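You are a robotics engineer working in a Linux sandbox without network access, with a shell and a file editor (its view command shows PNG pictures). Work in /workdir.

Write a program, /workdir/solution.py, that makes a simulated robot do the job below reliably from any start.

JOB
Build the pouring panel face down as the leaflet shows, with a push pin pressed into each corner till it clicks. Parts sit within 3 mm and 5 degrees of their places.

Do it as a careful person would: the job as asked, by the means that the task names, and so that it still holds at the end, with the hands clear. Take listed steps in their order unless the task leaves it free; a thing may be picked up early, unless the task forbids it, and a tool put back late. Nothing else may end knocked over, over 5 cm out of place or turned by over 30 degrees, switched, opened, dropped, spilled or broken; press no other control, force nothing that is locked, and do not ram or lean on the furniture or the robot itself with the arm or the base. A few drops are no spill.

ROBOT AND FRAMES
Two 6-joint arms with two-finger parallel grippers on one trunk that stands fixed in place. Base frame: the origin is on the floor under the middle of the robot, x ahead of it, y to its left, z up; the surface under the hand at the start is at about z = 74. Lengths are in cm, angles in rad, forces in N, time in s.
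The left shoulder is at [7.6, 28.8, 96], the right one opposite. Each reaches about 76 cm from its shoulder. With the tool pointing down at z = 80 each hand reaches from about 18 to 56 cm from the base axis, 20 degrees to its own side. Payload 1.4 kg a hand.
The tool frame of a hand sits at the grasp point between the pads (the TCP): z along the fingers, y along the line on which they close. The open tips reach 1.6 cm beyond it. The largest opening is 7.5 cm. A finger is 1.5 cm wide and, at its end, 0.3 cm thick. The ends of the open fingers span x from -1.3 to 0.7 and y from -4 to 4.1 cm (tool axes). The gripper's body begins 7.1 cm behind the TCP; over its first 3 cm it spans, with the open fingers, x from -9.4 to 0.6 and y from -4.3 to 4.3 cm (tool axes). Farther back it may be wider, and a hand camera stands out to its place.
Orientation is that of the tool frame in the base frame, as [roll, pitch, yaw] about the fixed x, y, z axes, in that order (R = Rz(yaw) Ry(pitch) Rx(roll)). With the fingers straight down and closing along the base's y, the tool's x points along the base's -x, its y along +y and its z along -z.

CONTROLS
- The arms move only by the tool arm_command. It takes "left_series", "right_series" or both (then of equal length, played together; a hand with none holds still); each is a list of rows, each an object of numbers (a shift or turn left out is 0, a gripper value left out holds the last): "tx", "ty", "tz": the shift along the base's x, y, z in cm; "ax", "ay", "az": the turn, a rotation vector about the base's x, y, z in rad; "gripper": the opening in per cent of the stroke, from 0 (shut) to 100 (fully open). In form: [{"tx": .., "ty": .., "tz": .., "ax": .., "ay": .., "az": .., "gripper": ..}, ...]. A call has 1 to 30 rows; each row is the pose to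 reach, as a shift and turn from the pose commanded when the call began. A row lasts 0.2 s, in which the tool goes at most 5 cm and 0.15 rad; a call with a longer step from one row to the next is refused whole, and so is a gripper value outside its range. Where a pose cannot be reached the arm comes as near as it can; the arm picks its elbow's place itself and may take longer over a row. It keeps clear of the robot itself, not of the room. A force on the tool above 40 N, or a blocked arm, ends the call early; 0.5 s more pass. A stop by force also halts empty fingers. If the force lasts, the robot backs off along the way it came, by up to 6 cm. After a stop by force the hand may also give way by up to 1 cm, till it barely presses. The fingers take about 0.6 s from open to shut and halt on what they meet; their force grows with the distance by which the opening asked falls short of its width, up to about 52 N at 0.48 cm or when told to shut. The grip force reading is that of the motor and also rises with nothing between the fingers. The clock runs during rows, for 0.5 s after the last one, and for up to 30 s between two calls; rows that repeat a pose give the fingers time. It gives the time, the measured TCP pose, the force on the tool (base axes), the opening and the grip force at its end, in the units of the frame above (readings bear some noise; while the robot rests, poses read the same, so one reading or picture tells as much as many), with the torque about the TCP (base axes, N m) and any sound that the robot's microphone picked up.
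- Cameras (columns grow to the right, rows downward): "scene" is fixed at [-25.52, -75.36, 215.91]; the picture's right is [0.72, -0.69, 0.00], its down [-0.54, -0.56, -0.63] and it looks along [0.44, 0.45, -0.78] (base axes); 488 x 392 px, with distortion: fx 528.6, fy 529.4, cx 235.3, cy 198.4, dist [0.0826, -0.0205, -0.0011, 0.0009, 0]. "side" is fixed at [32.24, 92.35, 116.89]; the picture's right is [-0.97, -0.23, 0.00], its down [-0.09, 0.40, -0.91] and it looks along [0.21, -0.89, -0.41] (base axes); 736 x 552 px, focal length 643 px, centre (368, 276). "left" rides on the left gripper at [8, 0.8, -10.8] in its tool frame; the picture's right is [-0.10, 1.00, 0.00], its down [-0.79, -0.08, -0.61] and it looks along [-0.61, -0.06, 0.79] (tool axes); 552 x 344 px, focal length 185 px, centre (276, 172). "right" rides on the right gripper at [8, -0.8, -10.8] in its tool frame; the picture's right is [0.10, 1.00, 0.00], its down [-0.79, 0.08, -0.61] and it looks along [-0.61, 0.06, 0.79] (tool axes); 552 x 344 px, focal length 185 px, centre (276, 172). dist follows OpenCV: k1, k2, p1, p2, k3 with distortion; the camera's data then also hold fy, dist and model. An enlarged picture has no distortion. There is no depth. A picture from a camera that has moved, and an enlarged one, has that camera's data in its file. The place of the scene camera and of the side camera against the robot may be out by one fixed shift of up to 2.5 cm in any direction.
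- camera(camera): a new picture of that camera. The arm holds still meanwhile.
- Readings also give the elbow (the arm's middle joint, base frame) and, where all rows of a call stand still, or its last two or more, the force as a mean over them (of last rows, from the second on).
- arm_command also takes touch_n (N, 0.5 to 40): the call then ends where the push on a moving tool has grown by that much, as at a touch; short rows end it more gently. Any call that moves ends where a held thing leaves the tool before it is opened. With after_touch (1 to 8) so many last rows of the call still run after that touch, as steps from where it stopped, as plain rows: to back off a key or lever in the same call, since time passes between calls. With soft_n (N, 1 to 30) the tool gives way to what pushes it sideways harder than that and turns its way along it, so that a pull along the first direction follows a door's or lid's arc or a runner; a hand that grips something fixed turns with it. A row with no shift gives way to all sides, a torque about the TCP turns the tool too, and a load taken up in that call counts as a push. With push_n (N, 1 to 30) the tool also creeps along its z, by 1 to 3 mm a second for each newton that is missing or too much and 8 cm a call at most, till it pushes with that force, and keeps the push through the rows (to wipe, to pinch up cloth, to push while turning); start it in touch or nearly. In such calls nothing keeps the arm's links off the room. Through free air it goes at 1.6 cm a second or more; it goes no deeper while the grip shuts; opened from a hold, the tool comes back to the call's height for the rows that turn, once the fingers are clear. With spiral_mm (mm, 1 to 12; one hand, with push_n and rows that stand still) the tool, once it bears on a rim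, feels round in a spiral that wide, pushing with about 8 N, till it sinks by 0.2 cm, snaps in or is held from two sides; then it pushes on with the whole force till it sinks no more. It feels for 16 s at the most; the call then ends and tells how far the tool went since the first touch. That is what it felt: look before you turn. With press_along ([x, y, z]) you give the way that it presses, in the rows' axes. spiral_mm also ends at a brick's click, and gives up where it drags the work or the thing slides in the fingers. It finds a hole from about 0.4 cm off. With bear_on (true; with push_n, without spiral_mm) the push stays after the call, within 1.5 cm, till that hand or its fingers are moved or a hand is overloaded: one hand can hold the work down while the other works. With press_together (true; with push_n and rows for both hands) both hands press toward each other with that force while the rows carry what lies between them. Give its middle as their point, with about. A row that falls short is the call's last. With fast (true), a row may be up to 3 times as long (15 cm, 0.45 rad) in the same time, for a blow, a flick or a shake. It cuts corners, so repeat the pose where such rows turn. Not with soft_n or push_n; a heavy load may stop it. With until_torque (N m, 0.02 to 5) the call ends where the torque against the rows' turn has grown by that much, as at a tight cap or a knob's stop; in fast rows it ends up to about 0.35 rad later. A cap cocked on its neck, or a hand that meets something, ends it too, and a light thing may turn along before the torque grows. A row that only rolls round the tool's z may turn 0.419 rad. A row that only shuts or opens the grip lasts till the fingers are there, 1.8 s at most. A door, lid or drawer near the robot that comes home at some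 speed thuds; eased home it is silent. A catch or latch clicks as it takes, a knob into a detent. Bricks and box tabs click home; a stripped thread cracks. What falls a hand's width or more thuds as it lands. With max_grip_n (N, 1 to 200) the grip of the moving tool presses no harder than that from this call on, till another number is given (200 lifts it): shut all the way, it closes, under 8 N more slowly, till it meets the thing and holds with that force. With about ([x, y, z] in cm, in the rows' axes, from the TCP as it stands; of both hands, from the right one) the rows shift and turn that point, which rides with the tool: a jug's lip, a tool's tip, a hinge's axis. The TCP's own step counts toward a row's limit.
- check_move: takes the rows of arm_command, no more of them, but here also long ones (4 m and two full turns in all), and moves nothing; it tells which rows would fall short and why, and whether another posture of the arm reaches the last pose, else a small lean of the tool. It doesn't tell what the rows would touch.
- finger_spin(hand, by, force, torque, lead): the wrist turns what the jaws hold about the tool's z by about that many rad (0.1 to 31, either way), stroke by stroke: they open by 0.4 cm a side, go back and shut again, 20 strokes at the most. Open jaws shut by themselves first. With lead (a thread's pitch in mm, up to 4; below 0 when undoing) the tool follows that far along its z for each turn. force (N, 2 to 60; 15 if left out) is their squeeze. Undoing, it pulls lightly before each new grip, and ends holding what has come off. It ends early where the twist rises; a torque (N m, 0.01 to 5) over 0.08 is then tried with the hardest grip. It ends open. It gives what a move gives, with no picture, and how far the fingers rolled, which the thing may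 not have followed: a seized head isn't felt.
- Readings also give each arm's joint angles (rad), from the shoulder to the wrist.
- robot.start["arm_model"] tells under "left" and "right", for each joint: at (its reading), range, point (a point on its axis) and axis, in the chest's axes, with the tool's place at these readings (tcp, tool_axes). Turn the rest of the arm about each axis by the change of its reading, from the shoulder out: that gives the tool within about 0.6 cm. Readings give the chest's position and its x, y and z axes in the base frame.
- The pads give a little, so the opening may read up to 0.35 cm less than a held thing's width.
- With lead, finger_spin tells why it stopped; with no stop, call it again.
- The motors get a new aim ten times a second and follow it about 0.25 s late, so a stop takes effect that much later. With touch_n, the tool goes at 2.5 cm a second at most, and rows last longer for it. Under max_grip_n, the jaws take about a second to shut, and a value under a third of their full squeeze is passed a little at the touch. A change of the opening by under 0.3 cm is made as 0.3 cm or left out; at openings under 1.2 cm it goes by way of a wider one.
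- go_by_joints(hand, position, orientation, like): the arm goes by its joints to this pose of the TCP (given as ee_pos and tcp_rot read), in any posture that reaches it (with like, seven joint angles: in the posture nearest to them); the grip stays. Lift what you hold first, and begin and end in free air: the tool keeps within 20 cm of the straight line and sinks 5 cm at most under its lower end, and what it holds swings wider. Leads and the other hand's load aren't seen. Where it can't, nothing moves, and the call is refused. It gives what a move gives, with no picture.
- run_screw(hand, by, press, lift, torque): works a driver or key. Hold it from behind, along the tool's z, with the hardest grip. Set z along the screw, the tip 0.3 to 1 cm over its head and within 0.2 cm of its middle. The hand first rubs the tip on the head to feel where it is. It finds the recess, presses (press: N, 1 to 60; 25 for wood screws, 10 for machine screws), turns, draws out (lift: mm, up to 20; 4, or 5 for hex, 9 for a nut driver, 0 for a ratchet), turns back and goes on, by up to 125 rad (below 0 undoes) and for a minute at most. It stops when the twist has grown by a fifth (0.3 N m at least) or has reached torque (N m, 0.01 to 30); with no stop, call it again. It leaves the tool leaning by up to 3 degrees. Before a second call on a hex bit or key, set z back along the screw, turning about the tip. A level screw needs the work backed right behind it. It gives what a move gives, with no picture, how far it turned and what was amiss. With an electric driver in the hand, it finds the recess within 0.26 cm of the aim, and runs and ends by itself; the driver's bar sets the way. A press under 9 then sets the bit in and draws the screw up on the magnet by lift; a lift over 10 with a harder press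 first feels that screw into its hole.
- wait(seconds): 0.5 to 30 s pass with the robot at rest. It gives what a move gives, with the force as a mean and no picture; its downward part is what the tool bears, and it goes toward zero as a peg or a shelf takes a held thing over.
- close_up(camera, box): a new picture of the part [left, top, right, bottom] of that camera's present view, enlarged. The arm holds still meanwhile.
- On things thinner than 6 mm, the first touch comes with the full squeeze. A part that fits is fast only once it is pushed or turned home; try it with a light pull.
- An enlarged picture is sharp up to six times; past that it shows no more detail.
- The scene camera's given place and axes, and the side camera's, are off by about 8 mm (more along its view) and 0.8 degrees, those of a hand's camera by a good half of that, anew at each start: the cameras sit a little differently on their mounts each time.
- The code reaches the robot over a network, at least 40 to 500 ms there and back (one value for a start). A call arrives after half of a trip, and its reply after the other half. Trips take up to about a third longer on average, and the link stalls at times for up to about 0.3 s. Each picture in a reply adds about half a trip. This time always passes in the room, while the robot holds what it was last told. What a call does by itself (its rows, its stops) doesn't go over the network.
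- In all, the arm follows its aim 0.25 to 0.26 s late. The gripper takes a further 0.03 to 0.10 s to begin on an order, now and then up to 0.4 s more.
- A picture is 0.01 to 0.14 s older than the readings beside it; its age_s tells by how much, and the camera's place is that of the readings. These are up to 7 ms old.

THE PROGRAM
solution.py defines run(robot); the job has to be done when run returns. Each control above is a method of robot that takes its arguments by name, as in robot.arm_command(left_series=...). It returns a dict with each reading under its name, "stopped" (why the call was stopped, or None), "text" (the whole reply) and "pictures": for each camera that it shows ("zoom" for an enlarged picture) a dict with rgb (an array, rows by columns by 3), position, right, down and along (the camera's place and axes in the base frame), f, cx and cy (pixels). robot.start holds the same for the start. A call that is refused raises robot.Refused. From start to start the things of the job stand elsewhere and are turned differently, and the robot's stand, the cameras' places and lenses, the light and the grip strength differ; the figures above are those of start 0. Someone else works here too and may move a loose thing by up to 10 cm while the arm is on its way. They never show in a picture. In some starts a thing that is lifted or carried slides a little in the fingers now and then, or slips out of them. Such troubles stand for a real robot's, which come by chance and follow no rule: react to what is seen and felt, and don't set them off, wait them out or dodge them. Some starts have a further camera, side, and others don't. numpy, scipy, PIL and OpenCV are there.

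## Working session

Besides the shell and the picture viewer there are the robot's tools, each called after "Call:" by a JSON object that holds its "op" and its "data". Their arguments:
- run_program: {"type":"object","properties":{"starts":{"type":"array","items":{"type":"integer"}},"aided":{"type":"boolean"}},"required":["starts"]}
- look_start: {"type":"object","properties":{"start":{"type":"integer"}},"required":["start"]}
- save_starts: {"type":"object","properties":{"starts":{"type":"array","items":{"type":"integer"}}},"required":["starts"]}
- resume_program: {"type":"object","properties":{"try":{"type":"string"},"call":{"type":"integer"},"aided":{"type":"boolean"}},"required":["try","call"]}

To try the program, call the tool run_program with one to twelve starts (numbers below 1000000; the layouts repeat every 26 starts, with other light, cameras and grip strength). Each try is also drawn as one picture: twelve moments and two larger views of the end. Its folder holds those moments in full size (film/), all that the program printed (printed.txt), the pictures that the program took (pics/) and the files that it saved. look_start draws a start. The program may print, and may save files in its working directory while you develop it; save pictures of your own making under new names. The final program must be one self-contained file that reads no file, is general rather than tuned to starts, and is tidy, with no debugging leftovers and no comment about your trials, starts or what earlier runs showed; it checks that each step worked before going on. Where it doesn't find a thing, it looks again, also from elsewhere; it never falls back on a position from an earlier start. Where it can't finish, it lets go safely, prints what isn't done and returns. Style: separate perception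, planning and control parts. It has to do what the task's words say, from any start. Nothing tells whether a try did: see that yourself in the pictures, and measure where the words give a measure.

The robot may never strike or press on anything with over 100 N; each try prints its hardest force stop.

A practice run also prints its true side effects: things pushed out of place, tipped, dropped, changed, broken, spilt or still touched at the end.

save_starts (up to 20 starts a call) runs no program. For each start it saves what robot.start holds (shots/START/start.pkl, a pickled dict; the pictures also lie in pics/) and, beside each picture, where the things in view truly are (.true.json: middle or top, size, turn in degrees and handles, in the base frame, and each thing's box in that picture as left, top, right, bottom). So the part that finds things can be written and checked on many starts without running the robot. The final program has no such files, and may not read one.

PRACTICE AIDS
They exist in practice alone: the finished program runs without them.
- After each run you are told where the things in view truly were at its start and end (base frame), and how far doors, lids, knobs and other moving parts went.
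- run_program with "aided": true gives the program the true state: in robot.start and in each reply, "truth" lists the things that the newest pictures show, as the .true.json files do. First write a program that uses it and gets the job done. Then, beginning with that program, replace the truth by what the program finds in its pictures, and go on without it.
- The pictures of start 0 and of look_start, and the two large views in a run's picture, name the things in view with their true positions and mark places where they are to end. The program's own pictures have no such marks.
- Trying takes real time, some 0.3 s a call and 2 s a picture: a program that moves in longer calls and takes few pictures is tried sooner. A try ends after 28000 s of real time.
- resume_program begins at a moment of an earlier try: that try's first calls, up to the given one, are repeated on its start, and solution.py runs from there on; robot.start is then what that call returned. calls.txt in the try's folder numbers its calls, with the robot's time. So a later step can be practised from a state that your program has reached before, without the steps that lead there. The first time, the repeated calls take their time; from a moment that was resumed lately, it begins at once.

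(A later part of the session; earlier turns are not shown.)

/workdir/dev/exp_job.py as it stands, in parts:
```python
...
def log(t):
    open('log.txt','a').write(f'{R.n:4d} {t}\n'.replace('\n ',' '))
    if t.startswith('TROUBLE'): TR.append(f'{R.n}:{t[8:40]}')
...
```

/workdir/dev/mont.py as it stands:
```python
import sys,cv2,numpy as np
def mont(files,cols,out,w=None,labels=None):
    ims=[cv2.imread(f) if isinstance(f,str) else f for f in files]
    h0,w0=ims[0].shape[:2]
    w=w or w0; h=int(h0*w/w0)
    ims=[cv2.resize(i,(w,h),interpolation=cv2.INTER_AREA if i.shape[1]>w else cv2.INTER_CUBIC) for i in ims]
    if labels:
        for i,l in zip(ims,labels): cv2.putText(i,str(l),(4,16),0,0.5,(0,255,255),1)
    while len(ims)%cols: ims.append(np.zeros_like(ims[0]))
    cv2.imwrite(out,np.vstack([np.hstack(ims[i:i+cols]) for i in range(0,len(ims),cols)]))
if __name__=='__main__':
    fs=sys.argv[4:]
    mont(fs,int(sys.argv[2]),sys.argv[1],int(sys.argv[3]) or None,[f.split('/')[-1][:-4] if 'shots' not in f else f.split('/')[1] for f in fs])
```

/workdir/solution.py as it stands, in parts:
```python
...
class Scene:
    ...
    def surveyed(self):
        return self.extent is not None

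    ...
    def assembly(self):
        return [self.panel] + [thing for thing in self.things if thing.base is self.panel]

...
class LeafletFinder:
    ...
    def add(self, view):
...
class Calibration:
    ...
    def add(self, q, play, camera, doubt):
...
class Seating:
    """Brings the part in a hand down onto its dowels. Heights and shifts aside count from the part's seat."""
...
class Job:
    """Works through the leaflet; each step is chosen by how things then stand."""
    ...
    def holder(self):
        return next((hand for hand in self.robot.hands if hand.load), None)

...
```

```bash
cd /workdir && diff -ru tmp/src_v16 src; cat dev/exp_job.py; cat dev/build.py
```

```text
diff -ru tmp/src_v16/h_survey.py src/h_survey.py
--- tmp/src_v16/h_survey.py	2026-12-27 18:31:16.074570955 +0000
+++ src/h_survey.py	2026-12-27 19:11:20.486350807 +0000
@@ -79,20 +79,27 @@
         raise Trouble('the panel is not to be seen')
 
     def find_panel_again(self, hand):
-        """Looks for the panel, with the parts on it, around the place where it was."""
+        """Looks for the panel, with the parts on it, at and around the place where it was."""
         scene, panel = self.scene, self.scene.panel
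-        before = panel.pose
+        before, heading = panel.pose, yaw_of(panel.pose)
+
+        def tried(place, yaw):
+            panel.pose = flat_pose(*place[:2], PANEL_Z, heading + wrap(2 * (yaw - heading)) / 2)
+            view = hand.look(panel.corners(), margin=3.0)
+            fit = align([view], scene.things, {panel: spread(1.2, 0.08, 0.2, 0.004)}, 3.5, scene.assembly())
+            DEBUG('view', view, scene.assembly(), scene.things, f'refind {fit.support()[0]:.2f}')
+            DEBUG('log', f'  refind {fit.support()[0]:.2f} {fit.support()[1]:.0f} moved {step_between(before, panel.pose).round(2)}')
+            found, panel.pose = panel.pose, before
+            return fit.support()[0] * (fit.support()[1] > 60), found
+
         for aside in ((0, 0, 0), (-6, 8, 0), (-6, -8, 0), (8, 0, 0)):
             chart = Chart(self.overview(hand, before[:3, 3] + aside), PANEL_Z + 0.5)
-            for _, _, place, yaw in chart.by_colour(PANEL, hand.in_view(chart.view.camera), 0.3)[:2]:
-                panel.pose = flat_pose(*place[:2], PANEL_Z, yaw_of(before) + wrap(2 * (yaw - yaw_of(before))) / 2)
-                view = hand.look(panel.corners(), margin=3.0)
-                fit = align([view], scene.things, {panel: spread(1.2, 0.08, 0.2, 0.004)}, 3.5, scene.assembly())
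-                DEBUG('view', view, scene.assembly(), scene.things, f'refind {fit.support()[0]:.2f}')
-                if fit.support()[0] > 0.52 and fit.support()[1] > 60:
-                    scene.panel_lost = False
-                    return
-            panel.pose = before
+            leads = chart.by_colour(PANEL, hand.in_view(chart.view.camera), 0.3)[:2]
+            results = [tried(before[:3, 3], heading)] + [tried(lead.place, lead.yaw) for lead in leads]
+            share, pose = max(results, key=lambda result: result[0])
+            if share > 0.52:
+                panel.pose, scene.panel_lost = pose, False
+                return
         raise Trouble('the panel is not to be found')
 
     def sight(self, hand, calibration, things):
diff -ru tmp/src_v16/i_skills.py src/i_skills.py
--- tmp/src_v16/i_skills.py	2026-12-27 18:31:16.074619770 +0000
+++ src/i_skills.py	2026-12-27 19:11:20.485845761 +0000
@@ -203,6 +203,24 @@
                 break
         return False
 
+    def sticks(self):
+        """Whether a pin that has been down takes the panel along as it is lifted a little; if so, it is let down."""
+        hand, height = self.hand, self.misfit()[0, 2]
+        if self.part.shape is not PIN or height > self.entry - 0.2:
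+            return False
+        tool, resting = hand.pose, self.panel.pose
+        hand.withdraw(0.9)
+        hand.settle(raised(tool, 0.9), within=0.3, tries=4, depth=0.15)
+        risen = self.misfit()[0, 2] - height
+        self.sight()
+        DEBUG('log', f'  sticks? from {height:.2f} risen {risen:.2f} seen {self.misfit()[0, 2] - height:.2f} panel {step_between(resting, self.panel.pose)[:3].round(2)}')
+        if self.misfit()[0, 2] > min(height + risen / 2, self.on):
+            return False
+        self.panel.pose = resting
+        hand.creep(tool)
+        hand.relax()
+        return True
+
     def plunge_on(self):
         """A bar or a pin is lined up by eye and let down, a little elsewhere each time; tells whether it went on."""
         hand, ready, drift = self.hand, self.entry + 0.7, np.zeros(3)
@@ -218,9 +236,10 @@
             DEBUG('log', f'  plunged {self.misfit().round(2).tolist()}')
             if self.goes_on(aside):
                 return True
-            off = self.misfit()
-            drift = np.clip(drift + 0.5 * off.mean(0) * (1, 1, 0), -0.2, 0.2)
-            hand.withdraw(max(ready - off[:, 2].min(), 0.4))
+            drift = np.clip(drift + 0.5 * self.misfit().mean(0) * (1, 1, 0), -0.2, 0.2)
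+            if self.sticks():
+                return True
+            hand.withdraw(max(ready - self.misfit()[:, 2].min(), 0.4))
         return False
 
     def drawn_in(self, outward):
diff -ru tmp/src_v16/j_job.py src/j_job.py
--- tmp/src_v16/j_job.py	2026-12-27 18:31:16.074646237 +0000
+++ src/j_job.py	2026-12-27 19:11:20.487089982 +0000
@@ -45,6 +45,14 @@
             if shape in scene.last_seen or (shape is scene.due() and not scene.loose(shape)):
                 self.survey.search([shape], scene.last_seen.pop(shape, None))
 
+    def count_parts(self):
+        """A loose part of a kind that is all mounted may be a mounted one, seen where the panel has got to."""
+        scene = self.scene
+        surplus = [part for part in scene.lying() if not free_seats(scene, part.shape)]
+        if surplus:
+            scene.things, scene.panel_lost = scene.without(*surplus), True
+            raise Trouble(f'there seems to be a {surplus[0].shape.name} too many')
+
     def place_panel(self):
         """Draws the panel to where it can be worked on, if it lies elsewhere; tells whether it did."""
         goal = None if self.holder() or self.draws == self.DRAWS else self.planner.panel_goal()
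@@ -143,12 +151,13 @@
         if not self.scene.surveyed():
             return self.survey.begin()
         self.find_missing()
+        self.count_parts()
         if not (self.press_pin() or self.place_panel() or self.fetch() or self.gather()):
             self.bring()
 
     def succeeds(self, action):
         """Does something, and takes the hands clear if it goes wrong; tells whether it went well."""
-        troubles = Trouble, self.refused
+        troubles = Trouble, self.refused, ValueError    # the last from a fit or a plan with nothing to go on
         try:
             action()
             return True
"""the job with logs, pictures and checkpoints"""
from xp import *
import traceback,zlib,io,os
SHAPES={s.name:s for s in (PANEL,MAT_SHAPE,LONG_BAR,SHORT_BAR,BLOCK,PIN,RACK,LEAFLET,STAND)}
GR=[g for s in PARTS for g in GRASPS[s]]
class Proxy:
    def __init__(s,r): s.r=r; s.start=r.start; s.n=0; s.Refused=r.Refused; s.clock=0
    def __getattr__(s,k):
        def f(**a):
            s.n+=1; out=getattr(s.r,k)(**a); s.clock=out.get('clock',s.clock)
            pickle.dump((s.n,k,{**out,'pictures':{n:{**p,'rgb':None} for n,p in out.get('pictures',{}).items()}}),open('replies.pkl','ab'))
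            if out.get('heard') or out.get('stopped'): log(f"   ! {out.get('heard')} | {out.get('stopped')}")
            return out
        return f
class P(pickle.Pickler):
    def persistent_id(s,o):
        if isinstance(o,Proxy): return 'robot'
        if o is R.Refused: return 'refused'
        if isinstance(o,Shape) and SHAPES.get(o.name) is o: return o.name
def load_state(path,robot=None):
    class U(pickle.Unpickler):
        def persistent_load(s,k): return robot if k=='robot' else (robot.Refused if robot else OSError) if k=='refused' else SHAPES[k] if isinstance(k,str) else GR[min(k,len(GR)-1)]
    job=U(io.BytesIO(zlib.decompress(open(path,'rb').read()))).load(); job.refused=robot.Refused if robot else OSError; return job
R=None; N=[0]; TR=[]
def log(t):
    open('log.txt','a').write(f'{R.n:4d} {t}\n'.replace('\n ',' '))
    if t.startswith('TROUBLE'): TR.append(f'{R.n}:{t[8:40]}')
def pic(view,fitted,things,label):
    os.makedirs('v',exist_ok=True); show(view,fitted,things,f'{R.n} {label}'); N[0]+=1; cv2.imwrite(f'v/{R.n:04d}_{N[0]:03d}.jpg',IMS.pop(),[1,92])
def dbg(tag,*a):
    if tag=='log': log(a[0])
    elif tag=='view': pic(*a)
    elif tag=='audit':
        sc,fit=a; open('audit.txt','a').write(''.join(f'{R.n} {t.shape.name[:3]} {len(fit.views)} {fit.support(t)[0]:.2f} {fit.trust@(fit.owner==fit.fitted.index(t)):.0f} {norm(t.middle-fit.views[0].camera.pose[:3,3]):.0f}\n' for t in sc.assembly()))
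    elif tag=='sight': pic(*a[:3],f'sight {a[3]:.2f}')
    elif tag=='match': pic(a[0],a[1],list(a[2])+list(a[1]),' '.join(f'{n[:2]}{s:.2f}' for n,s in a[3]))
    elif tag=='stage':
        hand,st,what=a; IMS.clear(); side(R,st.part.middle+st.shift/2,13,'scene',f'{R.n} {what}'); os.makedirs('v',exist_ok=True); cv2.imwrite(f'v/{R.n:04d}_s.jpg',IMS.pop())
        ends=carry(hand.load.pose,mating_points(hand.load.shape)); goal=carry(shifted(st.start,st.shift*(what!='touch')),mating_points(hand.load.shape)); log(f'  {what} miss {(ends-goal).round(1).tolist()}')
    elif tag=='step':
        os.makedirs('st',exist_ok=True); b=io.BytesIO(); P(b).dump(a[0]); open(f'st/{R.n}.pkl','wb').write(zlib.compress(b.getvalue(),1))
        if len(TR)>=MAXTR: raise KeyboardInterrupt
sol.DEBUG=dbg; sol.print=lambda *a:None; MAXTR=int(open('/workdir/dev/maxtr.txt').read())
def run(robot):
    global R
    R=Proxy(robot); t0=time.time(); job=None
    try:
        if robot.start['clock']>0:
            path=open('/workdir/dev/resume.txt').read().strip(); job=load_state(path,R); R.n=int(os.path.basename(path)[:-4])
        else: pickle.dump(robot.start,open('start.pkl','wb')); job=Job(R)
        job.build(); job.leave()
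    except KeyboardInterrupt: pass
    except Exception: log(traceback.format_exc()); print(traceback.format_exc()[-300:])
    print('LEFT',job and job.left_to_do(),'real',round(time.time()-t0),'troubles',TR)
import glob,sys,re
src=''.join(open(f).read() for f in sorted(glob.glob('/workdir/src/*.py')))
open('/workdir/dev/sol.py','w').write(src+'\n\ndef DEBUG(*args):\n    pass\n')
if len(sys.argv)>1:
    if sys.argv[1]=='final': open('/workdir/solution.py','w').write(re.sub(r'(?m)^ *DEBUG\(.*\n','',src))
    else: open('/workdir/solution.py','w').write(f'import os; os.environ["OMP_NUM_THREADS"]=os.environ["OPENBLAS_NUM_THREADS"]="1"\nimport sys; sys.path.insert(0,"/workdir/dev")\nfrom {sys.argv[1]} import run\n')
```

```bash
cd /workdir && cat src/i_skills.py
```

```text
# Heights above its seat: at which a part meets its dowel, below which it is on it, and at which it comes to rest.
Heights = collections.namedtuple('Heights', 'entry on rest')
HEIGHTS = {LONG_BAR: Heights(DOWEL_HEIGHT, 1.2, 0.0), SHORT_BAR: Heights(DOWEL_HEIGHT - BAR_HEIGHT / 2, 0.8, 0.0),
           BLOCK: Heights(BLOCK_PLATE, 0.35, 0.0), PIN: Heights(NEEDLE, 1.0, 0.85)}
PANEL_DOUBT = spread(0.3, 0.012, 0.15, 0.004)


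def mating_points(shape):
    """The points of a part that have to meet the dowels."""
    if shape is PIN:
        return np.array([[0, 0, -NEEDLE]])
    return np.array([middle for middle, *_ in shape.rings[1::2]])


def misfit(part, panel, seat):
    """How far a part's mating points are from their places, in the panel's frame."""
    points = mating_points(part.shape)
    return carry(inverse(panel.pose) @ part.pose, points) - carry(seat, points)


class Inspector:
    """Looks at the work through the hand that does it; each check raises Trouble where things are amiss."""

    def __init__(self, robot):
        self.robot, self.scene = robot, robot.scene

    def lose(self, part):
        self.scene.forget(part)
        raise Trouble(f'a {part.shape.name} is not where it was')

    def doubt(self, part):
        """A part that is not seen on its seat gets a second look before it counts as lost."""
        if part is self.scene.doubted:
            self.lose(part)
        self.scene.doubted = part
        raise Trouble(f'a {part.shape.name} is not to be seen on its seat')

    def check_panel(self, fit, *ignored):
        if fit.support(*(thing for thing in self.scene.assembly() if thing not in ignored))[0] < 0.42:
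            self.scene.panel_lost = True
            raise Trouble('the panel is not where it was')

    def check_assembly(self, fit):
        """The uppermost parts may have been knocked off again, or may hang on top of a dowel."""
        DEBUG('audit', self.scene, fit)
        uppermost = next(filter(None, map(self.scene.mounted, (BLOCK, SHORT_BAR, LONG_BAR))), [])
        amiss = [part for part in uppermost if fit.misses(part, 0.36 if part.shape is BLOCK else 0.45)]
        self.check_panel(fit, *amiss[:1])
        for part in amiss:
            self.doubt(part)

    def measure_panel(self, hand, doubt, slack):
        scene = self.scene
        view = hand.look(scene.panel.corners())
        fit = align([view], scene.things, {scene.panel: doubt}, slack, scene.assembly())
        DEBUG('view', view, scene.assembly(), scene.things, f'panel {fit.support()[0]:.2f}')
        DEBUG('log', f'  panel {fit.support()[0]:.2f} at {scene.panel.pose[:3, 3]} {np.degrees(yaw_of(scene.panel.pose)):.1f}')
        self.check_panel(fit)

    def confirm(self, hand, part, afresh=False):
        """Measures a lying part anew; afresh, it is also tried turned."""
        turns = {PIN: (0, 180), BLOCK: (0, 90, 180, 270)}.get(part.shape, (0,)) if afresh else (0,)
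        around = (-16, -8, 0, 8, 16) if part.shape is PIN and afresh else (0,)
        groups = [[Body(part.shape, swung(part.pose, part.middle, (turn + more) * DEG)) for more in around]
                  for turn in turns]
        view = hand.look(part.corners(), margin=1.5)
        body, score = best_match(view, self.scene.without(part), groups, 1.2)
        DEBUG('log', f'  confirm {score:.2f} moved {step_between(part.pose, body.pose).round(2)}')
        if score < LIKELY - 0.1:
            self.lose(part)
        part.pose = body.pose

    def fit_load(self, hand, views, free, guesses=()):
        """Fits the held part as it was gripped, as otherwise guessed, and as if it had slid; keeps the best fit."""
        part, pads = hand.load, hand.pose @ make_pose(at=UP)
        fitted = [part] + self.scene.assembly() * bool(free)
        firm = (0.12, 0.12, 0.1), (0.006, 0.001, 0.015)
        if part.shape is PIN:
            firm = ((0.15, 0.15, 0.15), (0.1, 0.05, 0.1)) if guesses else ((0.08, 0.08, 0.08), (0.04, 0.03, 0.04))
        slid = (0.6, 0.15, 0.6), (0.04, 0.25, 0.04)
        before, results = {thing: thing.pose for thing in free}, []
        for local, doubt in [(local, firm) for local in (hand.gripped, *guesses)] + [(hand.gripped, slid)]:
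            part.local = local
            for thing, pose in before.items():
                thing.pose = pose
            fit = align(views, self.scene.things, free | {part: spread_in(pads, *doubt, part.pose)},
                        2.0 if doubt is slid else 0.8, fitted)
            deeper = (part.middle - carry(hand.pose @ local, part.shape.middle)) @ views[0].camera.pose[:3, 2]
            score = fit.support(part)[0] - (0.1 + 0.15 * abs(deeper) * (part.shape is PIN)) * (doubt is slid)
            results.append((score, doubt, fit, [thing.pose for thing in fit.things]))
        _, doubt, fit, poses = max(results, key=lambda result: result[0])
        for thing, pose in zip(fit.things, poses):
            thing.pose = pose
        DEBUG('view', views[0], fitted, self.scene.things, f'load {fit.support(part)[0]:.2f} {fit.support()[0]:.2f}')
        DEBUG('log', f'  load {"/".join(f"{r[2].support(part)[0]:.2f}" for r in results)} all {fit.support()[0]:.2f} gap {hand.gap} slip {step_between(hand.gripped, part.local).round(2)} ' + ''.join(f'panel {step_between(p, t.pose)[:3].round(2)}' for t, p in before.items()))
        if free:
            self.check_assembly(fit)
        if fit.support(part)[0] < 0.35:
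            part.local = hand.gripped
            hand.plan_to_lay_down()
            raise Trouble(f'the {part.shape.name} is not to be seen in the fingers')
        if guesses or doubt is slid:
            hand.gripped = part.local

    def check_load(self, hand, guesses=()):
        self.fit_load(hand, [hand.look(hand.load.corners(), margin=2.0)], {}, guesses)

    def seat_views(self, hand, part, seat, wide=True):
        """A close picture of a part and its nearer dowel and, for a bar or if wide, one of the whole panel."""
        panel, marks = self.scene.panel, mating_points(part.shape)
        mark = marks[norm(carry(part.pose, marks) - hand.camera().pose[:3, 3]).argmin()]
        small = part.shape in (PIN, BLOCK)
        near = carry(part.pose, mark), carry(panel.pose @ seat, mark), part.corners() if small else hand.pose[:3, 3]
        view = hand.look(np.vstack(near), margin=2.0)
        return [view, hand.look(panel.corners(), view.camera)] if wide or not small else [view]

    def inspect(self, hand, part, seat, height):
        """Checks that a part sits at about that height above its seat, and measures it; else finds how it lies."""
        panel, things = self.scene.panel, self.scene.things
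        part.ride_on(panel)
        part.local = raised(seat, height)
        views = self.seat_views(hand, part, seat)
        seated = lying(0.1, 0.01)
        if part.shape is PIN:
            seated = spread_in(part.pose @ make_pose(at=-NEEDLE * UP), (0.04, 0.04, 0.3), (0.08, 0.08, 0.01), part.pose)
        for doubt, slack in ((seated, 0.8), (spread(0.3, 0.1, 0.6), 2.0)):
            part.local = raised(seat, height)
            fit = align(views, things, {panel: PANEL_DOUBT, part: doubt}, slack, self.scene.assembly())
            off = misfit(part, panel, seat)
            DEBUG('view', views[0], self.scene.assembly(), things, f'inspect {fit.support(part)[0]:.2f} {fit.support()[0]:.2f}')
            DEBUG('log', f'  inspect {fit.support(part)[0]:.2f} all {fit.support()[0]:.2f} off {off.round(2).tolist()} tilt {part.local[:2, 2].round(2)}')
            if fit.support(part)[0] > 0.5:
                break
        else:
            part.local = raised(seat, height)
            self.check_panel(fit, part)
            self.doubt(part)
        DEBUG('audit', self.scene, fit)
        aside, above = (0.5, NEEDLE + 0.3) if part.shape is PIN else (0.25, 0.3)
        if norm(off[:, :2]).max() > aside or off[:, 2].max() > above:
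            part.ride_on(None)
            raise Trouble(f'a {part.shape.name} does not sit right')
        part.local = raised(seat, height)
        return off[:, 2].max()

    def review(self, part):
        """Looks at a part on its seat again, from close by and from elsewhere."""
        merits = {hand: lookouts.close_sight(part) for hand, lookouts in self.robot.lookouts.items()}
        hand = max(merits, key=lambda hand: merits[hand].max())
        self.robot.visit(hand, merits[hand])
        self.inspect(hand, part, part.local, 0.0)


class Seating:
    """Brings the part in a hand down onto its dowels. Heights and shifts aside count from the part's seat."""

    def __init__(self, inspector, hand, seat):
        self.inspector, self.hand, self.seat = inspector, hand, seat
        self.part, self.panel = hand.load, inspector.scene.panel
        self.entry, self.on, self.rest = HEIGHTS[self.part.shape]

    def at(self, height, aside=0.0):
        """The tool pose that holds the part there, and the part's mating points in the tool frame."""
        pose = self.panel.pose @ shifted(self.seat, height * UP + aside)
        return pose @ inverse(self.part.local), carry(self.part.local, mating_points(self.part.shape))

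    def misfit(self):
        return misfit(self.part, self.panel, self.seat)

    def sight(self, wide=False):
        views = self.inspector.seat_views(self.hand, self.part, self.seat, wide)
        self.inspector.fit_load(self.hand, views, {self.panel: PANEL_DOUBT})
        DEBUG('log', f'  seen {self.misfit().round(2).tolist()}')

    def line_up(self, height, aside):
        self.hand.slide(self.at(height, aside)[0])
        self.hand.settle(*self.at(height, aside), within=0.2, tries=3, depth=0.25)
        self.sight()

    def bears_a_push(self):
        """A pin in its dowel bears a push, and then stands by itself; one beside the dowel slides off and sinks."""
        for force in SETTING_FORCES:
            self.hand.relax(force)
        DEBUG('log', f'  set {self.misfit().round(2).tolist()}')
        off = self.misfit()[0]
        return off[2] > 0.35 + 1.3 * norm(off[:2])

    def goes_on(self, aside):
        """Lowers the part further, if its dowels have let it pass; tells whether it is then seen to be on them."""
        for leeway in (0.0, 0.03, 0.06):
            if self.misfit()[:, 2].min() > self.entry + 0.03:
                return False
            self.hand.creep(*self.at(self.rest - 0.2, aside))
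            DEBUG('log', f'  down {self.misfit().round(2).tolist()}')
            self.sight()
            off = self.misfit()
            beside = norm(off[:, :2]).max()
            if off[:, 2].max() < self.on + leeway * (beside < 0.15):
                return beside < 0.25 and self.bears_a_push() if self.part.shape is PIN else beside < 0.6
            if beside > 0.25:
                break
        return False

    def sticks(self):
        """Whether a pin that has been down takes the panel along as it is lifted a little; if so, it is let down."""
        hand, height = self.hand, self.misfit()[0, 2]
        if self.part.shape is not PIN or height > self.entry - 0.2:
            return False
        tool, resting = hand.pose, self.panel.pose
        hand.withdraw(0.9)
        hand.settle(raised(tool, 0.9), within=0.3, tries=4, depth=0.15)
        risen = self.misfit()[0, 2] - height
        self.sight()
        DEBUG('log', f'  sticks? from {height:.2f} risen {risen:.2f} seen {self.misfit()[0, 2] - height:.2f} panel {step_between(resting, self.panel.pose)[:3].round(2)}')
        if self.misfit()[0, 2] > min(height + risen / 2, self.on):
            return False
        self.panel.pose = resting
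        hand.creep(tool)
        hand.relax()
        return True

    def plunge_on(self):
        """A bar or a pin is lined up by eye and let down, a little elsewhere each time; tells whether it went on."""
        hand, ready, drift = self.hand, self.entry + 0.7, np.zeros(3)
        for attempt in range(5):
            aside = 0.1 * rot_z(2.4 * attempt)[0] * (attempt > 1) - drift
            self.line_up(ready, aside)
            turn, way = hand.arm.steepest(*self.at(self.entry))
            lead = (0.3 * UP + 0.3 * way) @ self.panel.pose[:3, :3]
            hand.creep(*self.at(self.entry + 0.3, aside - lead))
            hand.settle(*self.at(self.entry + 0.3, aside - lead), way=way)
            DEBUG('log', f'  entry {(self.misfit() + lead).round(2).tolist()} joint {np.abs(turn).argmax()} way {way.round(2)} aside {aside.round(2)}')
            hand.plunge(turn, *self.at(self.entry - 0.3))
            DEBUG('log', f'  plunged {self.misfit().round(2).tolist()}')
            if self.goes_on(aside):
                return True
            drift = np.clip(drift + 0.5 * self.misfit().mean(0) * (1, 1, 0), -0.2, 0.2)
            if self.sticks():
                return True
            hand.withdraw(max(ready - self.misfit()[:, 2].min(), 0.4))
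        return False

    def drawn_in(self, outward):
        """Draws a block against both bars and lowers it; tells whether its foot has stayed down between them.

        A finger may come to rest on a bar, so the block need not go all the way down.
        """
        hand, on_top = self.hand, BLOCK_HEIGHT - BLOCK_PLATE - 0.05
        for height, tries in ((self.entry + 0.25, 7), (0.2, 4), (0.1, 4)):
            if not self.on < self.misfit()[0, 2] < on_top:
                break
            hand.settle(*self.at(height, 0.2 * outward), within=0.12, tries=tries)
            DEBUG('log', f'  down {self.misfit().round(2).tolist()} {hand.reply[hand.name + "_force"]}')
            self.sight()
        return self.misfit()[0, 2] < on_top

    def slip_in(self):
        """A block's foot is let down inside its corner, whose bars guide it onto the dowel; tells whether it got in."""
        hand, ready, outward = self.hand, self.entry + 0.4, np.sign(self.seat[:3, 3]) * (1, 1, 0)
        for inset in (0.3, 0.5, 0.7):
            self.line_up(BLOCK_HEIGHT, -inset * outward)
            for aside in (-inset * outward, -0.1 * outward):
                hand.creep(*self.at(ready, aside))
            self.line_up(ready, -0.1 * outward)
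            DEBUG('log', f'  entry {self.misfit().round(2).tolist()} out {outward}')
            if self.drawn_in(outward):
                return True
            hand.withdraw(1.0)
        return False


class Worker:
    """The things that a hand can do with a part; each raises Trouble where it doesn't come off."""

    def __init__(self, robot):
        self.robot, self.scene = robot, robot.scene
        self.inspector = Inspector(robot)

    def hover(self, hand, tool, gap=None):
        self.robot.use(hand)
        self.robot.go(hand, hand.arm.motors_for(backed(tool, HOVER)), gap)

    def close_on(self, move, take):
        """Goes down to a pose from just above it, and grips there."""
        hand, name = move.hand, move.part.shape.name
        hand.slide(backed(take, 2.2))
        hand.settle(backed(take, 2.2), within=0.25, depth=0.4)
        if hand.creep(take) > 0.6:
            raise Trouble(f'the fingers do not get down to the {name}')
        hand.settle(take, within=0.15, tries=5, depth=0.12)
        hand.grip(0)
        DEBUG('log', f'  grip {hand.gap} of {move.grasp.width:.1f} miss {hand.miss(take, hand.TIPS)[0].round(2)} z {take[:3, 2].round(2)} y {take[:3, 1].round(2)}')
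        if not -0.7 < hand.gap - move.grasp.width < 0.5:
            hand.grip(move.grasp.opening)
            raise Trouble(f'the fingers have not got the {name}')

    def draw_panel(self, move):
        """Takes hold of a bar on the panel, and by it slides the panel to a new pose."""
        hand, panel = move.hand, self.scene.panel
        grip = inverse(panel.pose) @ move.take
        self.hover(hand, move.take, move.grasp.opening)
        self.inspector.measure_panel(hand, PANEL_DOUBT, 1.5)
        self.close_on(move, panel.pose @ grip)
        before = hand.pose
        hand.creep(move.put @ grip)
        hand.settle(move.put @ grip, within=0.5, tries=8, depth=1.0)
        hand.relax()
        moved = hand.pose @ inverse(before) @ panel.pose
        panel.pose = flat_pose(*moved[:2, 3], PANEL_Z, yaw_of(moved))
        hand.grip(move.grasp.opening)
        hand.withdraw()
        self.inspector.measure_panel(hand, spread(0.7, 0.04, 0.15, 0.004), 2.5)

    def pick(self, move):
        hand, part = move.hand, move.part
        grasp = inverse(part.pose) @ move.take
        self.hover(hand, move.take, move.grasp.opening)
        self.inspector.confirm(hand, part, afresh=True)
        change = step_between(move.take, part.pose @ grasp)
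        if norm(change[:3]) > 1.0 or norm(change[3:]) > 0.15:
            return
        hand.slide(backed(part.pose @ grasp, 2.6))
        self.inspector.confirm(hand, part)
        take = part.pose @ grasp
        self.close_on(move, take)
        squared = Body(part.shape, take @ inverse(move.grasp.pose))
        below = (part.middle - squared.middle) * UP
        across = (hand.miss(take, UP) - below) @ take[:3, 1] * take[:3, 1]
        as_lain = inverse(hand.pose) @ shifted(rolled(part.pose, squared.pose[:3, 1]), across)
        part.pose = shifted(squared.pose, below + across)
        hand.hold(part, move.grasp)
        hand.withdraw()
        self.inspector.check_load(hand, [as_lain if part.shape is PIN else part.local])

    def rake(self, stroke):
        """Draws a part along with the free end of the bar in the hand; the part has to be found anew afterwards."""
        hand, bar = stroke.move.hand, stroke.move.part
        self.hover(hand, raised(stroke.start, 1.0) @ inverse(bar.local))
        self.inspector.check_load(hand)
        tool = stroke.start @ inverse(bar.local)
        ends = carry(bar.local, mating_points(bar.shape))
        end = ends[[norm(ends).argmax()]]
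        hand.slide(raised(tool, 2.5))
        hand.creep(tool, end)
        DEBUG('stage', hand, stroke, 'touch')
        hand.creep(shifted(tool, stroke.shift), end)
        DEBUG('stage', hand, stroke, 'drawn')
        hand.slide(shifted(tool, stroke.shift - unit(stroke.shift) + 0.5 * UP))
        hand.withdraw()
        stroke.part.pose = shifted(stroke.part.pose, stroke.shift - RUN_UP * unit(stroke.shift))
        self.scene.forget(stroke.part)

    def lay_down(self, move):
        hand, part = move.hand, move.part
        self.hover(hand, move.put @ inverse(part.local))
        with contextlib.suppress(Trouble):
            self.inspector.check_load(hand)
        tool = move.put @ inverse(part.local)
        hand.slide(backed(tool, 1.0))
        hand.creep(tool)
        hand.relax()
        hand.release(move.grasp.opening)
        hand.withdraw()
        part.pose = move.put
        if move.grasp.tilt is not None:
            self.scene.forget(part)
        elif part.shape is PIN:
            self.inspector.confirm(hand, part, afresh=True)

    def let_down(self, hand):
        """Lowers the load right where it is till it rests on something, and lets go; it has to be found anew."""
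        part = hand.load
        hand.withdraw(0.5)
        hand.creep(raised(hand.pose, TABLE_Z - part.corners()[:, 2].min()))
        hand.relax()
        hand.release(hand.grasp.opening)
        self.scene.forget(part)
        hand.withdraw()

    def mount(self, move):
        hand, part = move.hand, move.part
        seating = Seating(self.inspector, hand, move.seat)
        self.hover(hand, seating.at(0)[0])
        seating.sight(wide=True)
        if not (seating.slip_in() if part.shape is BLOCK else seating.plunge_on()):
            hand.plan_to_lay_down()
            raise Trouble(f'the {part.shape.name} does not go on its dowel')
        if part.shape is not PIN:
            hand.relax(2.0)
        hand.release(move.grasp.opening)
        hand.withdraw()
        self.inspector.inspect(hand, part, move.seat, seating.rest)

    def press(self, pin, hand, tool):
        """Takes a standing pin by its head from above and pushes it home; between pushes it is left to right itself."""
        panel, rest = self.scene.panel, HEIGHTS[PIN].rest
        seat = raised(pin.local, -rest)
        grasp = inverse(pin.pose) @ tool
        DEBUG('log', f'  {hand.name} q {hand.arm.motors_for(tool).round(2)} lean {np.degrees(angle_between(tool[:3, 2], -UP)):.0f}')
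        self.hover(hand, tool, 4.0)
        self.inspector.inspect(hand, pin, seat, rest)
        home = panel.pose @ seat @ grasp
        hand.slide(raised(home, rest + 2.8))
        hand.settle(raised(home, rest + 2.8), within=0.2, depth=0.4)
        if hand.creep(raised(home, rest)) > 0.6:
            raise Trouble('the fingers do not get down to the pin')
        for attempt in range(5):
            aside = 0.15 * rot_z(2.1 * attempt)[0] * (attempt > 1)
            hand.settle(shifted(home, aside + UP * (0.6 if attempt else rest)), np.array([PRESS_POINT]))
            hand.grip(0)
            DEBUG('log', f'  grip {hand.gap} {hand.miss(home, PRESS_POINT).round(2)}')
            if abs(hand.gap - PIN_WIDTH) > 0.4:
                hand.grip(4.0)
                raise Trouble('the fingers have not got the pin to press it')
            snapped = hand.push_down(shifted(home, aside), PRESS_POINT, PRESS_FORCE if attempt else 8.0)
            hand.grip(4.0)
            if snapped:
                break
        hand.withdraw()
        if self.inspector.inspect(hand, pin, seat, 0.0 if snapped else rest) > 0.2 and not snapped:
            raise Trouble('a pin does not click')
        pin.local = seat
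```

```bash
cd /workdir && cat src/j_job.py src/h_survey.py; cat dev/maxtr.txt; cat dev/lg.sh
```

```text
# ====================================================================== job

class Job:
    """Works through the leaflet; each step is chosen by how things then stand."""

    STEPS = 150
    PATIENCE = 8    # steps that may fail in a row
    STROKES = 14
    GATHERINGS = 10
    DRAWS = 5

    def __init__(self, robot):
        self.refused = robot.Refused
        self.scene = Scene()
        self.robot = Robot(robot, self.scene)
        self.survey = Survey(self.robot)
        self.planner = Planner(self.scene, self.robot.hands)
        self.worker = Worker(self.robot)
        self.strokes = self.gatherings = self.draws = 0

    def holder(self):
        return next((hand for hand in self.robot.hands if hand.load), None)

    def standing_pins(self):
        return [pin for pin in self.scene.mounted(PIN) if pin.local[2, 3] > DOWEL_HEIGHT + 0.1]

    def left_to_do(self):
        """How many parts of each kind are not yet in place, for the kinds that have any."""
        left = {shape: len(free_seats(self.scene, shape)) for shape in PARTS}
        left[PIN] += len(self.standing_pins())
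        return {shape.name: count for shape, count in left.items() if count}

    def find_missing(self):
        """Looks for what has just gone missing, and for a missing part that is due."""
        scene = self.scene
        if scene.panel_lost:
            self.survey.find_panel_again(self.robot.out[-1])
        scene.panel.pose = flat_pose(*scene.panel.pose[:2, 3], PANEL_Z, yaw_of(scene.panel.pose))
        if scene.doubted in scene.assembly():
            self.worker.inspector.review(scene.doubted)
        scene.doubted = None
        for shape in filter(scene.missing, PARTS):
            if shape in scene.last_seen or (shape is scene.due() and not scene.loose(shape)):
                self.survey.search([shape], scene.last_seen.pop(shape, None))

    def count_parts(self):
        """A loose part of a kind that is all mounted may be a mounted one, seen where the panel has got to."""
        scene = self.scene
        surplus = [part for part in scene.lying() if not free_seats(scene, part.shape)]
        if surplus:
            scene.things, scene.panel_lost = scene.without(*surplus), True
            raise Trouble(f'there seems to be a {surplus[0].shape.name} too many')

    def place_panel(self):
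        """Draws the panel to where it can be worked on, if it lies elsewhere; tells whether it did."""
        goal = None if self.holder() or self.draws == self.DRAWS else self.planner.panel_goal()
        move = None if goal is None else self.planner.panel_move(goal)
        if move:
            DEBUG('log', f'pull {move.hand.name} from {self.scene.panel.pose[:2, 3]} to {goal[:2, 3]}')
            self.draws += 1
            with self.planner.attempt(move.hand, move.take):
                self.worker.draw_panel(move)
        return bool(move)

    def press_pin(self):
        """Presses a pin home, if one stands ready; tells whether it did."""
        pins = [] if self.holder() else self.standing_pins()
        if pins:
            DEBUG('log', 'press')
            hand, tool = self.planner.press_pose(pins[0], self.robot.out[-1])
            with self.planner.attempt(hand, tool):
                self.worker.press(pins[0], hand, tool)
        return bool(pins)

    def take(self, move):
        with self.planner.attempt(move.hand, move.take):
            self.worker.pick(move)

    def last_rake(self):
        return sum(len(self.scene.loose(shape)) for shape in BARS) == 1

    def fetch(self):
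        """While there is a bar to rake with, works on bringing in a part out of reach; tells whether it did."""
        holder = self.holder()
        if self.strokes == self.STROKES or self.scene.due() not in BARS or (holder and holder.load.shape not in BARS):
            return False
        stroke = cheapest_of(stroke for stroke in self.planner.strokes() if stroke.move.part.base is holder)
        if stroke and holder:
            DEBUG('log', f'fetch {stroke.part.shape.name} {stroke.part.middle.round(1)} by {stroke.shift.round(1)} cost {stroke.cost:.1f} bar x {stroke.start[:3, 0].round(2)} z {stroke.start[:3, 2].round(2)}')
            self.strokes += 1
            if self.last_rake() or holder.load.shape is not self.scene.due():
                holder.plan_to_lay_down()
            with self.planner.attempt(holder, stroke.start @ stroke.move.grasp.pose):
                self.worker.rake(stroke)
        elif stroke:
            DEBUG('log', f'pick rake {stroke.move.hand.name} {stroke.move.part.shape.name} for {stroke.part.middle.round()} cost {stroke.cost:.1f}')
            self.take(stroke.move)
        return bool(stroke)

    def move_aside(self, parts):
        """The cheapest move that takes up one of these parts to lay it down where it can be taken again; or None."""
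        return cheapest_of(self.planner.next_move([part], free_seats(self.scene, part.shape), direct=False)
                           for part in parts)

    def gather(self):
        """Takes up a part that is not due, to lay it elsewhere; tells whether it did.

        That is a part on the panel or, before the last rake is used up, one near the end of the arms' reach.
        """
        scene, planner = self.scene, self.planner
        parts = [part for part in scene.lying() if part.shape is not scene.due()
                 and (scene.on_panel(part) or (self.last_rake() and planner.distance(part.middle) > FAR))]
        if self.holder() or self.gatherings == self.GATHERINGS:
            return False
        move = self.move_aside(parts)
        if move:
            DEBUG('log', f'pick far {move.part.shape.name} {move.hand.name} cost {move.cost:.1f} from {move.part.middle.round()} to {move.put[:3, 3].round()}')
            self.gatherings += 1
            self.take(move)
        return bool(move)

    def bring(self):
        """Takes the next step on a part's way to its seat; a panel that has to be drawn gets its handiest bar first."""
        scene, planner, holder = self.scene, self.planner, self.holder()
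        shape = holder.load.shape if holder else scene.due()
        seats = free_seats(scene, shape)
        if len(scene.assembly()) == 1 and planner.panel_goal() is not None:
            seats = [min(seats, key=lambda seat: abs((scene.panel.pose @ seat)[0, 0, 3] - HANDY_X))]
        if holder:
            move = planner.next_move([holder.load], seats, shape is scene.due()) or planner.set_down(holder.load)
        else:
            parts = scene.loose(shape)
            in_the_way = (part for part in scene.lying() if part.shape is not shape and scene.beside(part, parts))
            move = (planner.next_move(list(filter(scene.on_panel, parts)), seats) or planner.next_move(parts, seats)
                    or self.move_aside(in_the_way))
        if move is None:
            if holder:
                return self.worker.let_down(holder)
            for part in scene.loose(shape) or scene.lying():
                scene.forget(part)
            raise Trouble(f'there is no way for a {shape.name}')
        DEBUG('log', f'{"pick" if not holder else "lay" if move.seat is None else "mount"} {shape.name} {move.hand.name} cost {move.cost:.1f} from {move.part.middle.round()} to {move.put[:3, 3].round()} relay {move.seat is None} q {move.hand.arm.motors_for(move.put @ move.grasp.pose).round(2)}')
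        if not holder:
            return self.take(move)
        with planner.attempt(holder, move.put @ move.grasp.pose):
            (self.worker.lay_down if move.seat is None else self.worker.mount)(move)

    def step(self):
        if not self.scene.surveyed():
            return self.survey.begin()
        self.find_missing()
        self.count_parts()
        if not (self.press_pin() or self.place_panel() or self.fetch() or self.gather()):
            self.bring()

    def succeeds(self, action):
        """Does something, and takes the hands clear if it goes wrong; tells whether it went well."""
        troubles = Trouble, self.refused, ValueError    # the last from a fit or a plan with nothing to go on
        try:
            action()
            return True
        except troubles as trouble:
            DEBUG('log', f'TROUBLE {trouble}')
            print(f'Setback: {trouble}.')
        with contextlib.suppress(*troubles):
            self.robot.recover()
        return False

    def build(self):
        failures = 0
        for _ in range(self.STEPS):
            if not self.left_to_do() or failures == self.PATIENCE:
                break
            DEBUG('step', self)
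            failures = 0 if self.succeeds(self.step) else failures + 1

    def lay_down(self):
        move = self.planner.set_down(self.holder().load)
        if move is None:
            raise Trouble(f'there is no place for the {self.holder().load.shape.name}')
        self.worker.lay_down(move)

    def leave(self):
        """Puts down what a hand still holds, and takes both hands away; tells whether they are clear."""
        for action in [self.lay_down] * 2 + [lambda: self.worker.let_down(self.holder())] * 2:
            if self.holder():
                self.succeeds(action)
        return any(self.succeeds(self.robot.park) for _ in range(3))


def run(robot):
    job = Job(robot)
    job.build()
    if not job.leave():
        print('Not done: the hands are not clear of the work.')
    for name, count in job.left_to_do().items():
        print(f'Not done: {count} x {name} not in place.')


class Robot:
    """Both hands at one scene; while one works, the other waits at the side."""

    def __init__(self, robot, scene):
        self.scene = scene
        self.hands = [Hand(robot, name) for name in ('right', 'left')]
        self.lookouts = {hand: Lookouts(hand) for hand in self.hands}
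        self.out = list(self.hands)

    def park(self, keep=None):
        for hand in [hand for hand in self.out if hand is not keep]:
            side = hand.arm.side
            self.go(hand, hand.arm.solve(tool_pose((24, -52 * side, 100), -0.9 * side)))
            self.out.remove(hand)

    def use(self, hand):
        self.park(keep=hand)
        self.out = [hand]

    def go(self, hand, q, gap=None):
        path = route(self.scene, hand, q, gap)
        if path is None:
            raise Trouble(f'the {hand.name} hand has no clear way')
        hand.travel(path, gap=gap)

    def visit(self, hand, merit):
        """Takes the hand to its best lookout."""
        self.use(hand)
        index, path = self.lookouts[hand].best(self.scene, merit)
        hand.travel(path)
        return index

    def recover(self):
        """Notes a part that has left the fingers, and takes the hands clear."""
        for hand in self.out:
            part = hand.load
            if part and hand.gap < hand.grasp.width - 1:
                hand.release(FULL_GAP)
                self.scene.forget(part)
            if self.scene.clearance(carry(hand.pose, outline(hand)), hand.load) < 1.0:
                hand.withdraw()
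            if hand.stopped:
                hand.resync()


class Survey:
    """Finds the panel, calibrates both arms on it, and finds the other things."""

    SIGHTINGS = 10
    LOOKS = 24
    OVERVIEWS = ((48, 9), (40, -3), (48, 21), (57, 3), (38, 14))

    def __init__(self, robot):
        self.robot, self.scene = robot, robot.scene
        self.beginnings = 0
        self.dice = np.random.default_rng(0)

    def overview(self, hand, middle):
        """A high view of the table around a place, which also gives the camera's colour cast."""
        lookouts = self.robot.lookouts[hand]
        x, y = grid(np.linspace(-15, 15, 7), np.linspace(-24, 24, 7))
        high = hand.arm.tool(lookouts.q)[:, 2, 3] > 94
        self.robot.visit(hand, high * lookouts.sight(np.c_[x + middle[0], y + middle[1], 0 * x + PANEL_Z]).sum(1))
        view = hand.look()
        colour = Chart(view, TABLE_Z).table_colour()
        hand.gain = view.gain = np.float32(view.gain * TABLE_GREY / colour)
        return view

    def find_panel(self, hand, middle):
        chart = Chart(self.overview(hand, middle), PANEL_Z)
        leads = [lead for lead in chart.by_colour(PANEL, [], 0.4)
                 if norm(lead.place[:2] - middle) < 35 and lead.place[0] > STAND.bounds[1][0] + PANEL_HALF[0]]
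        for lead in leads[:3]:
            panel = Body(PANEL, flat_pose(*lead.place, lead.yaw))
            if self.sight(hand, Calibration(hand.arm, panel, anchored=False), [panel]):
                return panel
        raise Trouble('the panel is not to be seen')

    def find_panel_again(self, hand):
        """Looks for the panel, with the parts on it, at and around the place where it was."""
        scene, panel = self.scene, self.scene.panel
        before, heading = panel.pose, yaw_of(panel.pose)

        def tried(place, yaw):
            panel.pose = flat_pose(*place[:2], PANEL_Z, heading + wrap(2 * (yaw - heading)) / 2)
            view = hand.look(panel.corners(), margin=3.0)
            fit = align([view], scene.things, {panel: spread(1.2, 0.08, 0.2, 0.004)}, 3.5, scene.assembly())
            DEBUG('view', view, scene.assembly(), scene.things, f'refind {fit.support()[0]:.2f}')
            DEBUG('log', f'  refind {fit.support()[0]:.2f} {fit.support()[1]:.0f} moved {step_between(before, panel.pose).round(2)}')
            found, panel.pose = panel.pose, before
            return fit.support()[0] * (fit.support()[1] > 60), found

        for aside in ((0, 0, 0), (-6, 8, 0), (-6, -8, 0), (8, 0, 0)):
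            chart = Chart(self.overview(hand, before[:3, 3] + aside), PANEL_Z + 0.5)
            leads = chart.by_colour(PANEL, hand.in_view(chart.view.camera), 0.3)[:2]
            results = [tried(before[:3, 3], heading)] + [tried(lead.place, lead.yaw) for lead in leads]
            share, pose = max(results, key=lambda result: result[0])
            if share > 0.52:
                panel.pose, scene.panel_lost = pose, False
                return
        raise Trouble('the panel is not to be found')

    def sight(self, hand, calibration, things):
        """Measures where the camera is against the panel, and learns from it."""
        panel, doubt = calibration.panel, calibration.doubt(hand.q) + spread(0.15, 0.005)
        slack = float(np.clip(2 * np.sqrt(np.trace(doubt[:3, :3]) + 400 * np.trace(doubt[3:, 3:])), 0.8, 5))
        view = hand.look(panel.corners(), margin=slack)
        fit = align([view], things, {view.camera: doubt}, slack, [panel])
        share, count = fit.support()
        DEBUG('sight', view, [panel], things, share, count, slack)
        if share > 0.4 and count > 60:
            calibration.add(hand.q, hand.play, view.camera.pose, fit.doubt(view.camera))
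        return share > 0.4 and count > 60

    def calibrate(self, hand, anchored):
        panel = self.scene.panel
        calibration = Calibration(hand.arm, panel, anchored)
        lookouts = self.robot.lookouts[hand]
        marks = carry(panel.pose, np.c_[np.vstack([DOWELS, (DOWELS + np.roll(DOWELS, 1, 0)) / 2]), np.ones(8)])
        fresh = (lookouts.sight(marks) > 0.15).sum(1) >= 7
        misses = 0
        while misses < 5:
            misses += not self.sight(hand, calibration, self.scene.things)
            if len(calibration.sightings) == self.SIGHTINGS:
                return
            news = np.linalg.slogdet(np.eye(6) + calibration.doubt(lookouts.q) @ np.linalg.inv(spread(0.1, 0.004)))[1]
            fresh &= lookouts.elsewhere(0.25)
            self.robot.visit(hand, news * fresh)
        raise Trouble(f'the {hand.name} camera does not make out the panel')

    def find_leaflet(self):
        x, y = grid((22, 30), np.linspace(-28, 28, 9))
        foot = self.scene.panel.pose[:3, 3] + np.c_[x, y, 0 * x]
        finder = LeafletFinder(self.scene)
        for hand in self.robot.hands[::-1]:
            lookouts = self.robot.lookouts[hand]
            merit = lookouts.sight(foot).sum(1)
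            for _ in range(5):
                self.robot.visit(hand, merit)
                finder.add(hand.look())
                leaflet = finder.leaflet()
                if leaflet:
                    return leaflet
                merit *= lookouts.elsewhere(0.6)
        return None

    def search(self, shapes, near=None):
        """Looks around, first near a place if one is given, till the scene holds all things of these shapes."""
        scene, robot = self.scene, self.robot
        x, y = grid(np.arange(20, 84, 4.0), np.arange(-56, 57, 4.0) + scene.panel.pose[1, 3])
        cells = np.c_[x, y, np.full(len(x), TABLE_Z + 1)]

        def around(place, reach):
            return np.exp(-0.5 * (norm(cells[:, :2] - place[:2]) / reach) ** 2)

        low = level_of(scene.without(*(hand.load for hand in robot.hands)), cells) < TABLE_Z + 7
        need = around(scene.panel.middle + (3, 0, 0), 45) * low * (x > scene.panel.middle[0] - 23)
        need *= 1 if near is None else 0.02 + around(near, 8)
        sights = {hand: robot.lookouts[hand].sight(cells) for hand in robot.hands}
        for turn in range(self.LOOKS):
            if not any(scene.missing(shape) for shape in shapes if shape in PARTS or turn < 10):
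                return
            merits = {hand: sight @ need * (1 if hand in robot.out else 0.6) * self.dice.uniform(0.85, 1, len(sight))
                      for hand, sight in sights.items()}
            hand = max(merits, key=lambda hand: merits[hand].max())
            index = robot.visit(hand, merits[hand])
            total = need.sum()
            need *= 1 - 0.9 * sights[hand][index]
            sights[hand][~robot.lookouts[hand].elsewhere(0.25)] = 0
            for place in scan(hand, scene, max(LIKELY, 0.8 - 0.02 * turn)):
                need += 0.03 * total * around(place, 2.5)
            DEBUG('log', f'look {turn} {hand.name} {hand.pose[:3, 3].round()} ' + ' '.join(str(len(scene.parts(s))) for s in [*PARTS, RACK]))

    def begin(self):
        """Till things are found, the hands keep above them all, and before the place where the leaflet may be."""
        scene, (first, second) = self.scene, self.robot.hands
        ceiling = Body(block_of('unknown things', 10, 100, -80, 90, 70, TABLE_Z + 5.5))
        scene.things, scene.guards = [], [Body(STAND), ceiling]
        first.arm.errors = second.arm.errors = ERROR_MEAN
        self.beginnings += 1
        panel = scene.panel = self.find_panel(first, self.OVERVIEWS[(self.beginnings - 1) % len(self.OVERVIEWS)])
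        wall = Body(block_of('unknown leaflet', LEAFLET_NEAREST, 60, -30, 30, -2, 30), make_pose(at=panel.pose[:3, 3]))
        scene.guards.append(wall)
        mat = scene.mat = Body(MAT_SHAPE, raised(panel.pose, TABLE_Z - PANEL_Z))
        scene.things += [panel, mat]
        mat.ride_on(panel)
        self.calibrate(first, anchored=False)
        self.overview(second, panel.middle)
        self.calibrate(second, anchored=True)
        mat.ride_on(None)
        leaflet = self.find_leaflet()
        if leaflet:
            scene.things.append(leaflet)
            scene.guards.remove(wall)
        self.search([*PARTS, RACK])
        scene.guards.remove(ceiling)
        scene.extent = np.vstack([thing.corners()[:, :2] for thing in scene.things])
12
#!/bin/bash
# lg.sh run from to : compact log
awk -v a=$2 -v b=$3 '$1>=a && $1<=b' /workdir/runs/$1/log.txt | sed -E 's/([^0-9])-?0\.0?( |\]|,)/\10\2/g; s/ +/ /g; s/\[ /[/g; s/ \]/]/g; s/([^0-9])0\.([0-9])/\1.\2/g; s/,//g' | cut -c1-${4:-200}
```

```bash
cd /workdir && grep -n "SETTING_FORCES" src/*.py && cat > dev/exp_force.py <<'EOF'
"""the job, with the recovery paths forced"""
from exp_job import *
import exp_job as E
real_push=sol.Seating.bears_a_push; real_step=sol.Job.step; CNT=[0]; SEEN=set()
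def push(self):
    if not getattr(self,'forced',False):
        self.forced=True; CNT[0]+=1
        keep=sol.SETTING_FORCES
        if CNT[0]%2: sol.SETTING_FORCES=(2.5,5,8,0)
        r=real_push(self); sol.SETTING_FORCES=keep
        E.log(f'FORCED no (was {r}) hard {CNT[0]%2}')
        return False
    return real_push(self)
sol.Seating.bears_a_push=push
def step(self):
    n=len(self.scene.assembly()) if self.scene.surveyed() else 0
    if n in (1,3,5,9,11) and n not in SEEN and not self.holder():
        SEEN.add(n); self.scene.panel_lost=True; E.log(f'FORCED lost at {n}')
    return real_step(self)
sol.Job.step=step
EOF
python3 dev/build.py exp_force && cat solution.py && grep -n "^import\|^from" dev/xp.py
```

```text
src/f_plan.py:106:SETTING_FORCES = (2.5, 5.0, 0.0)
src/i_skills.py:184:        for force in SETTING_FORCES:
import os; os.environ["OMP_NUM_THREADS"]=os.environ["OPENBLAS_NUM_THREADS"]="1"
import sys; sys.path.insert(0,"/workdir/dev")
from exp_force import run
2:import sys; sys.path.insert(0,'/workdir/dev')
3:from sol import *
4:import sol,pickle,viz,time
5:from mont import mont
```

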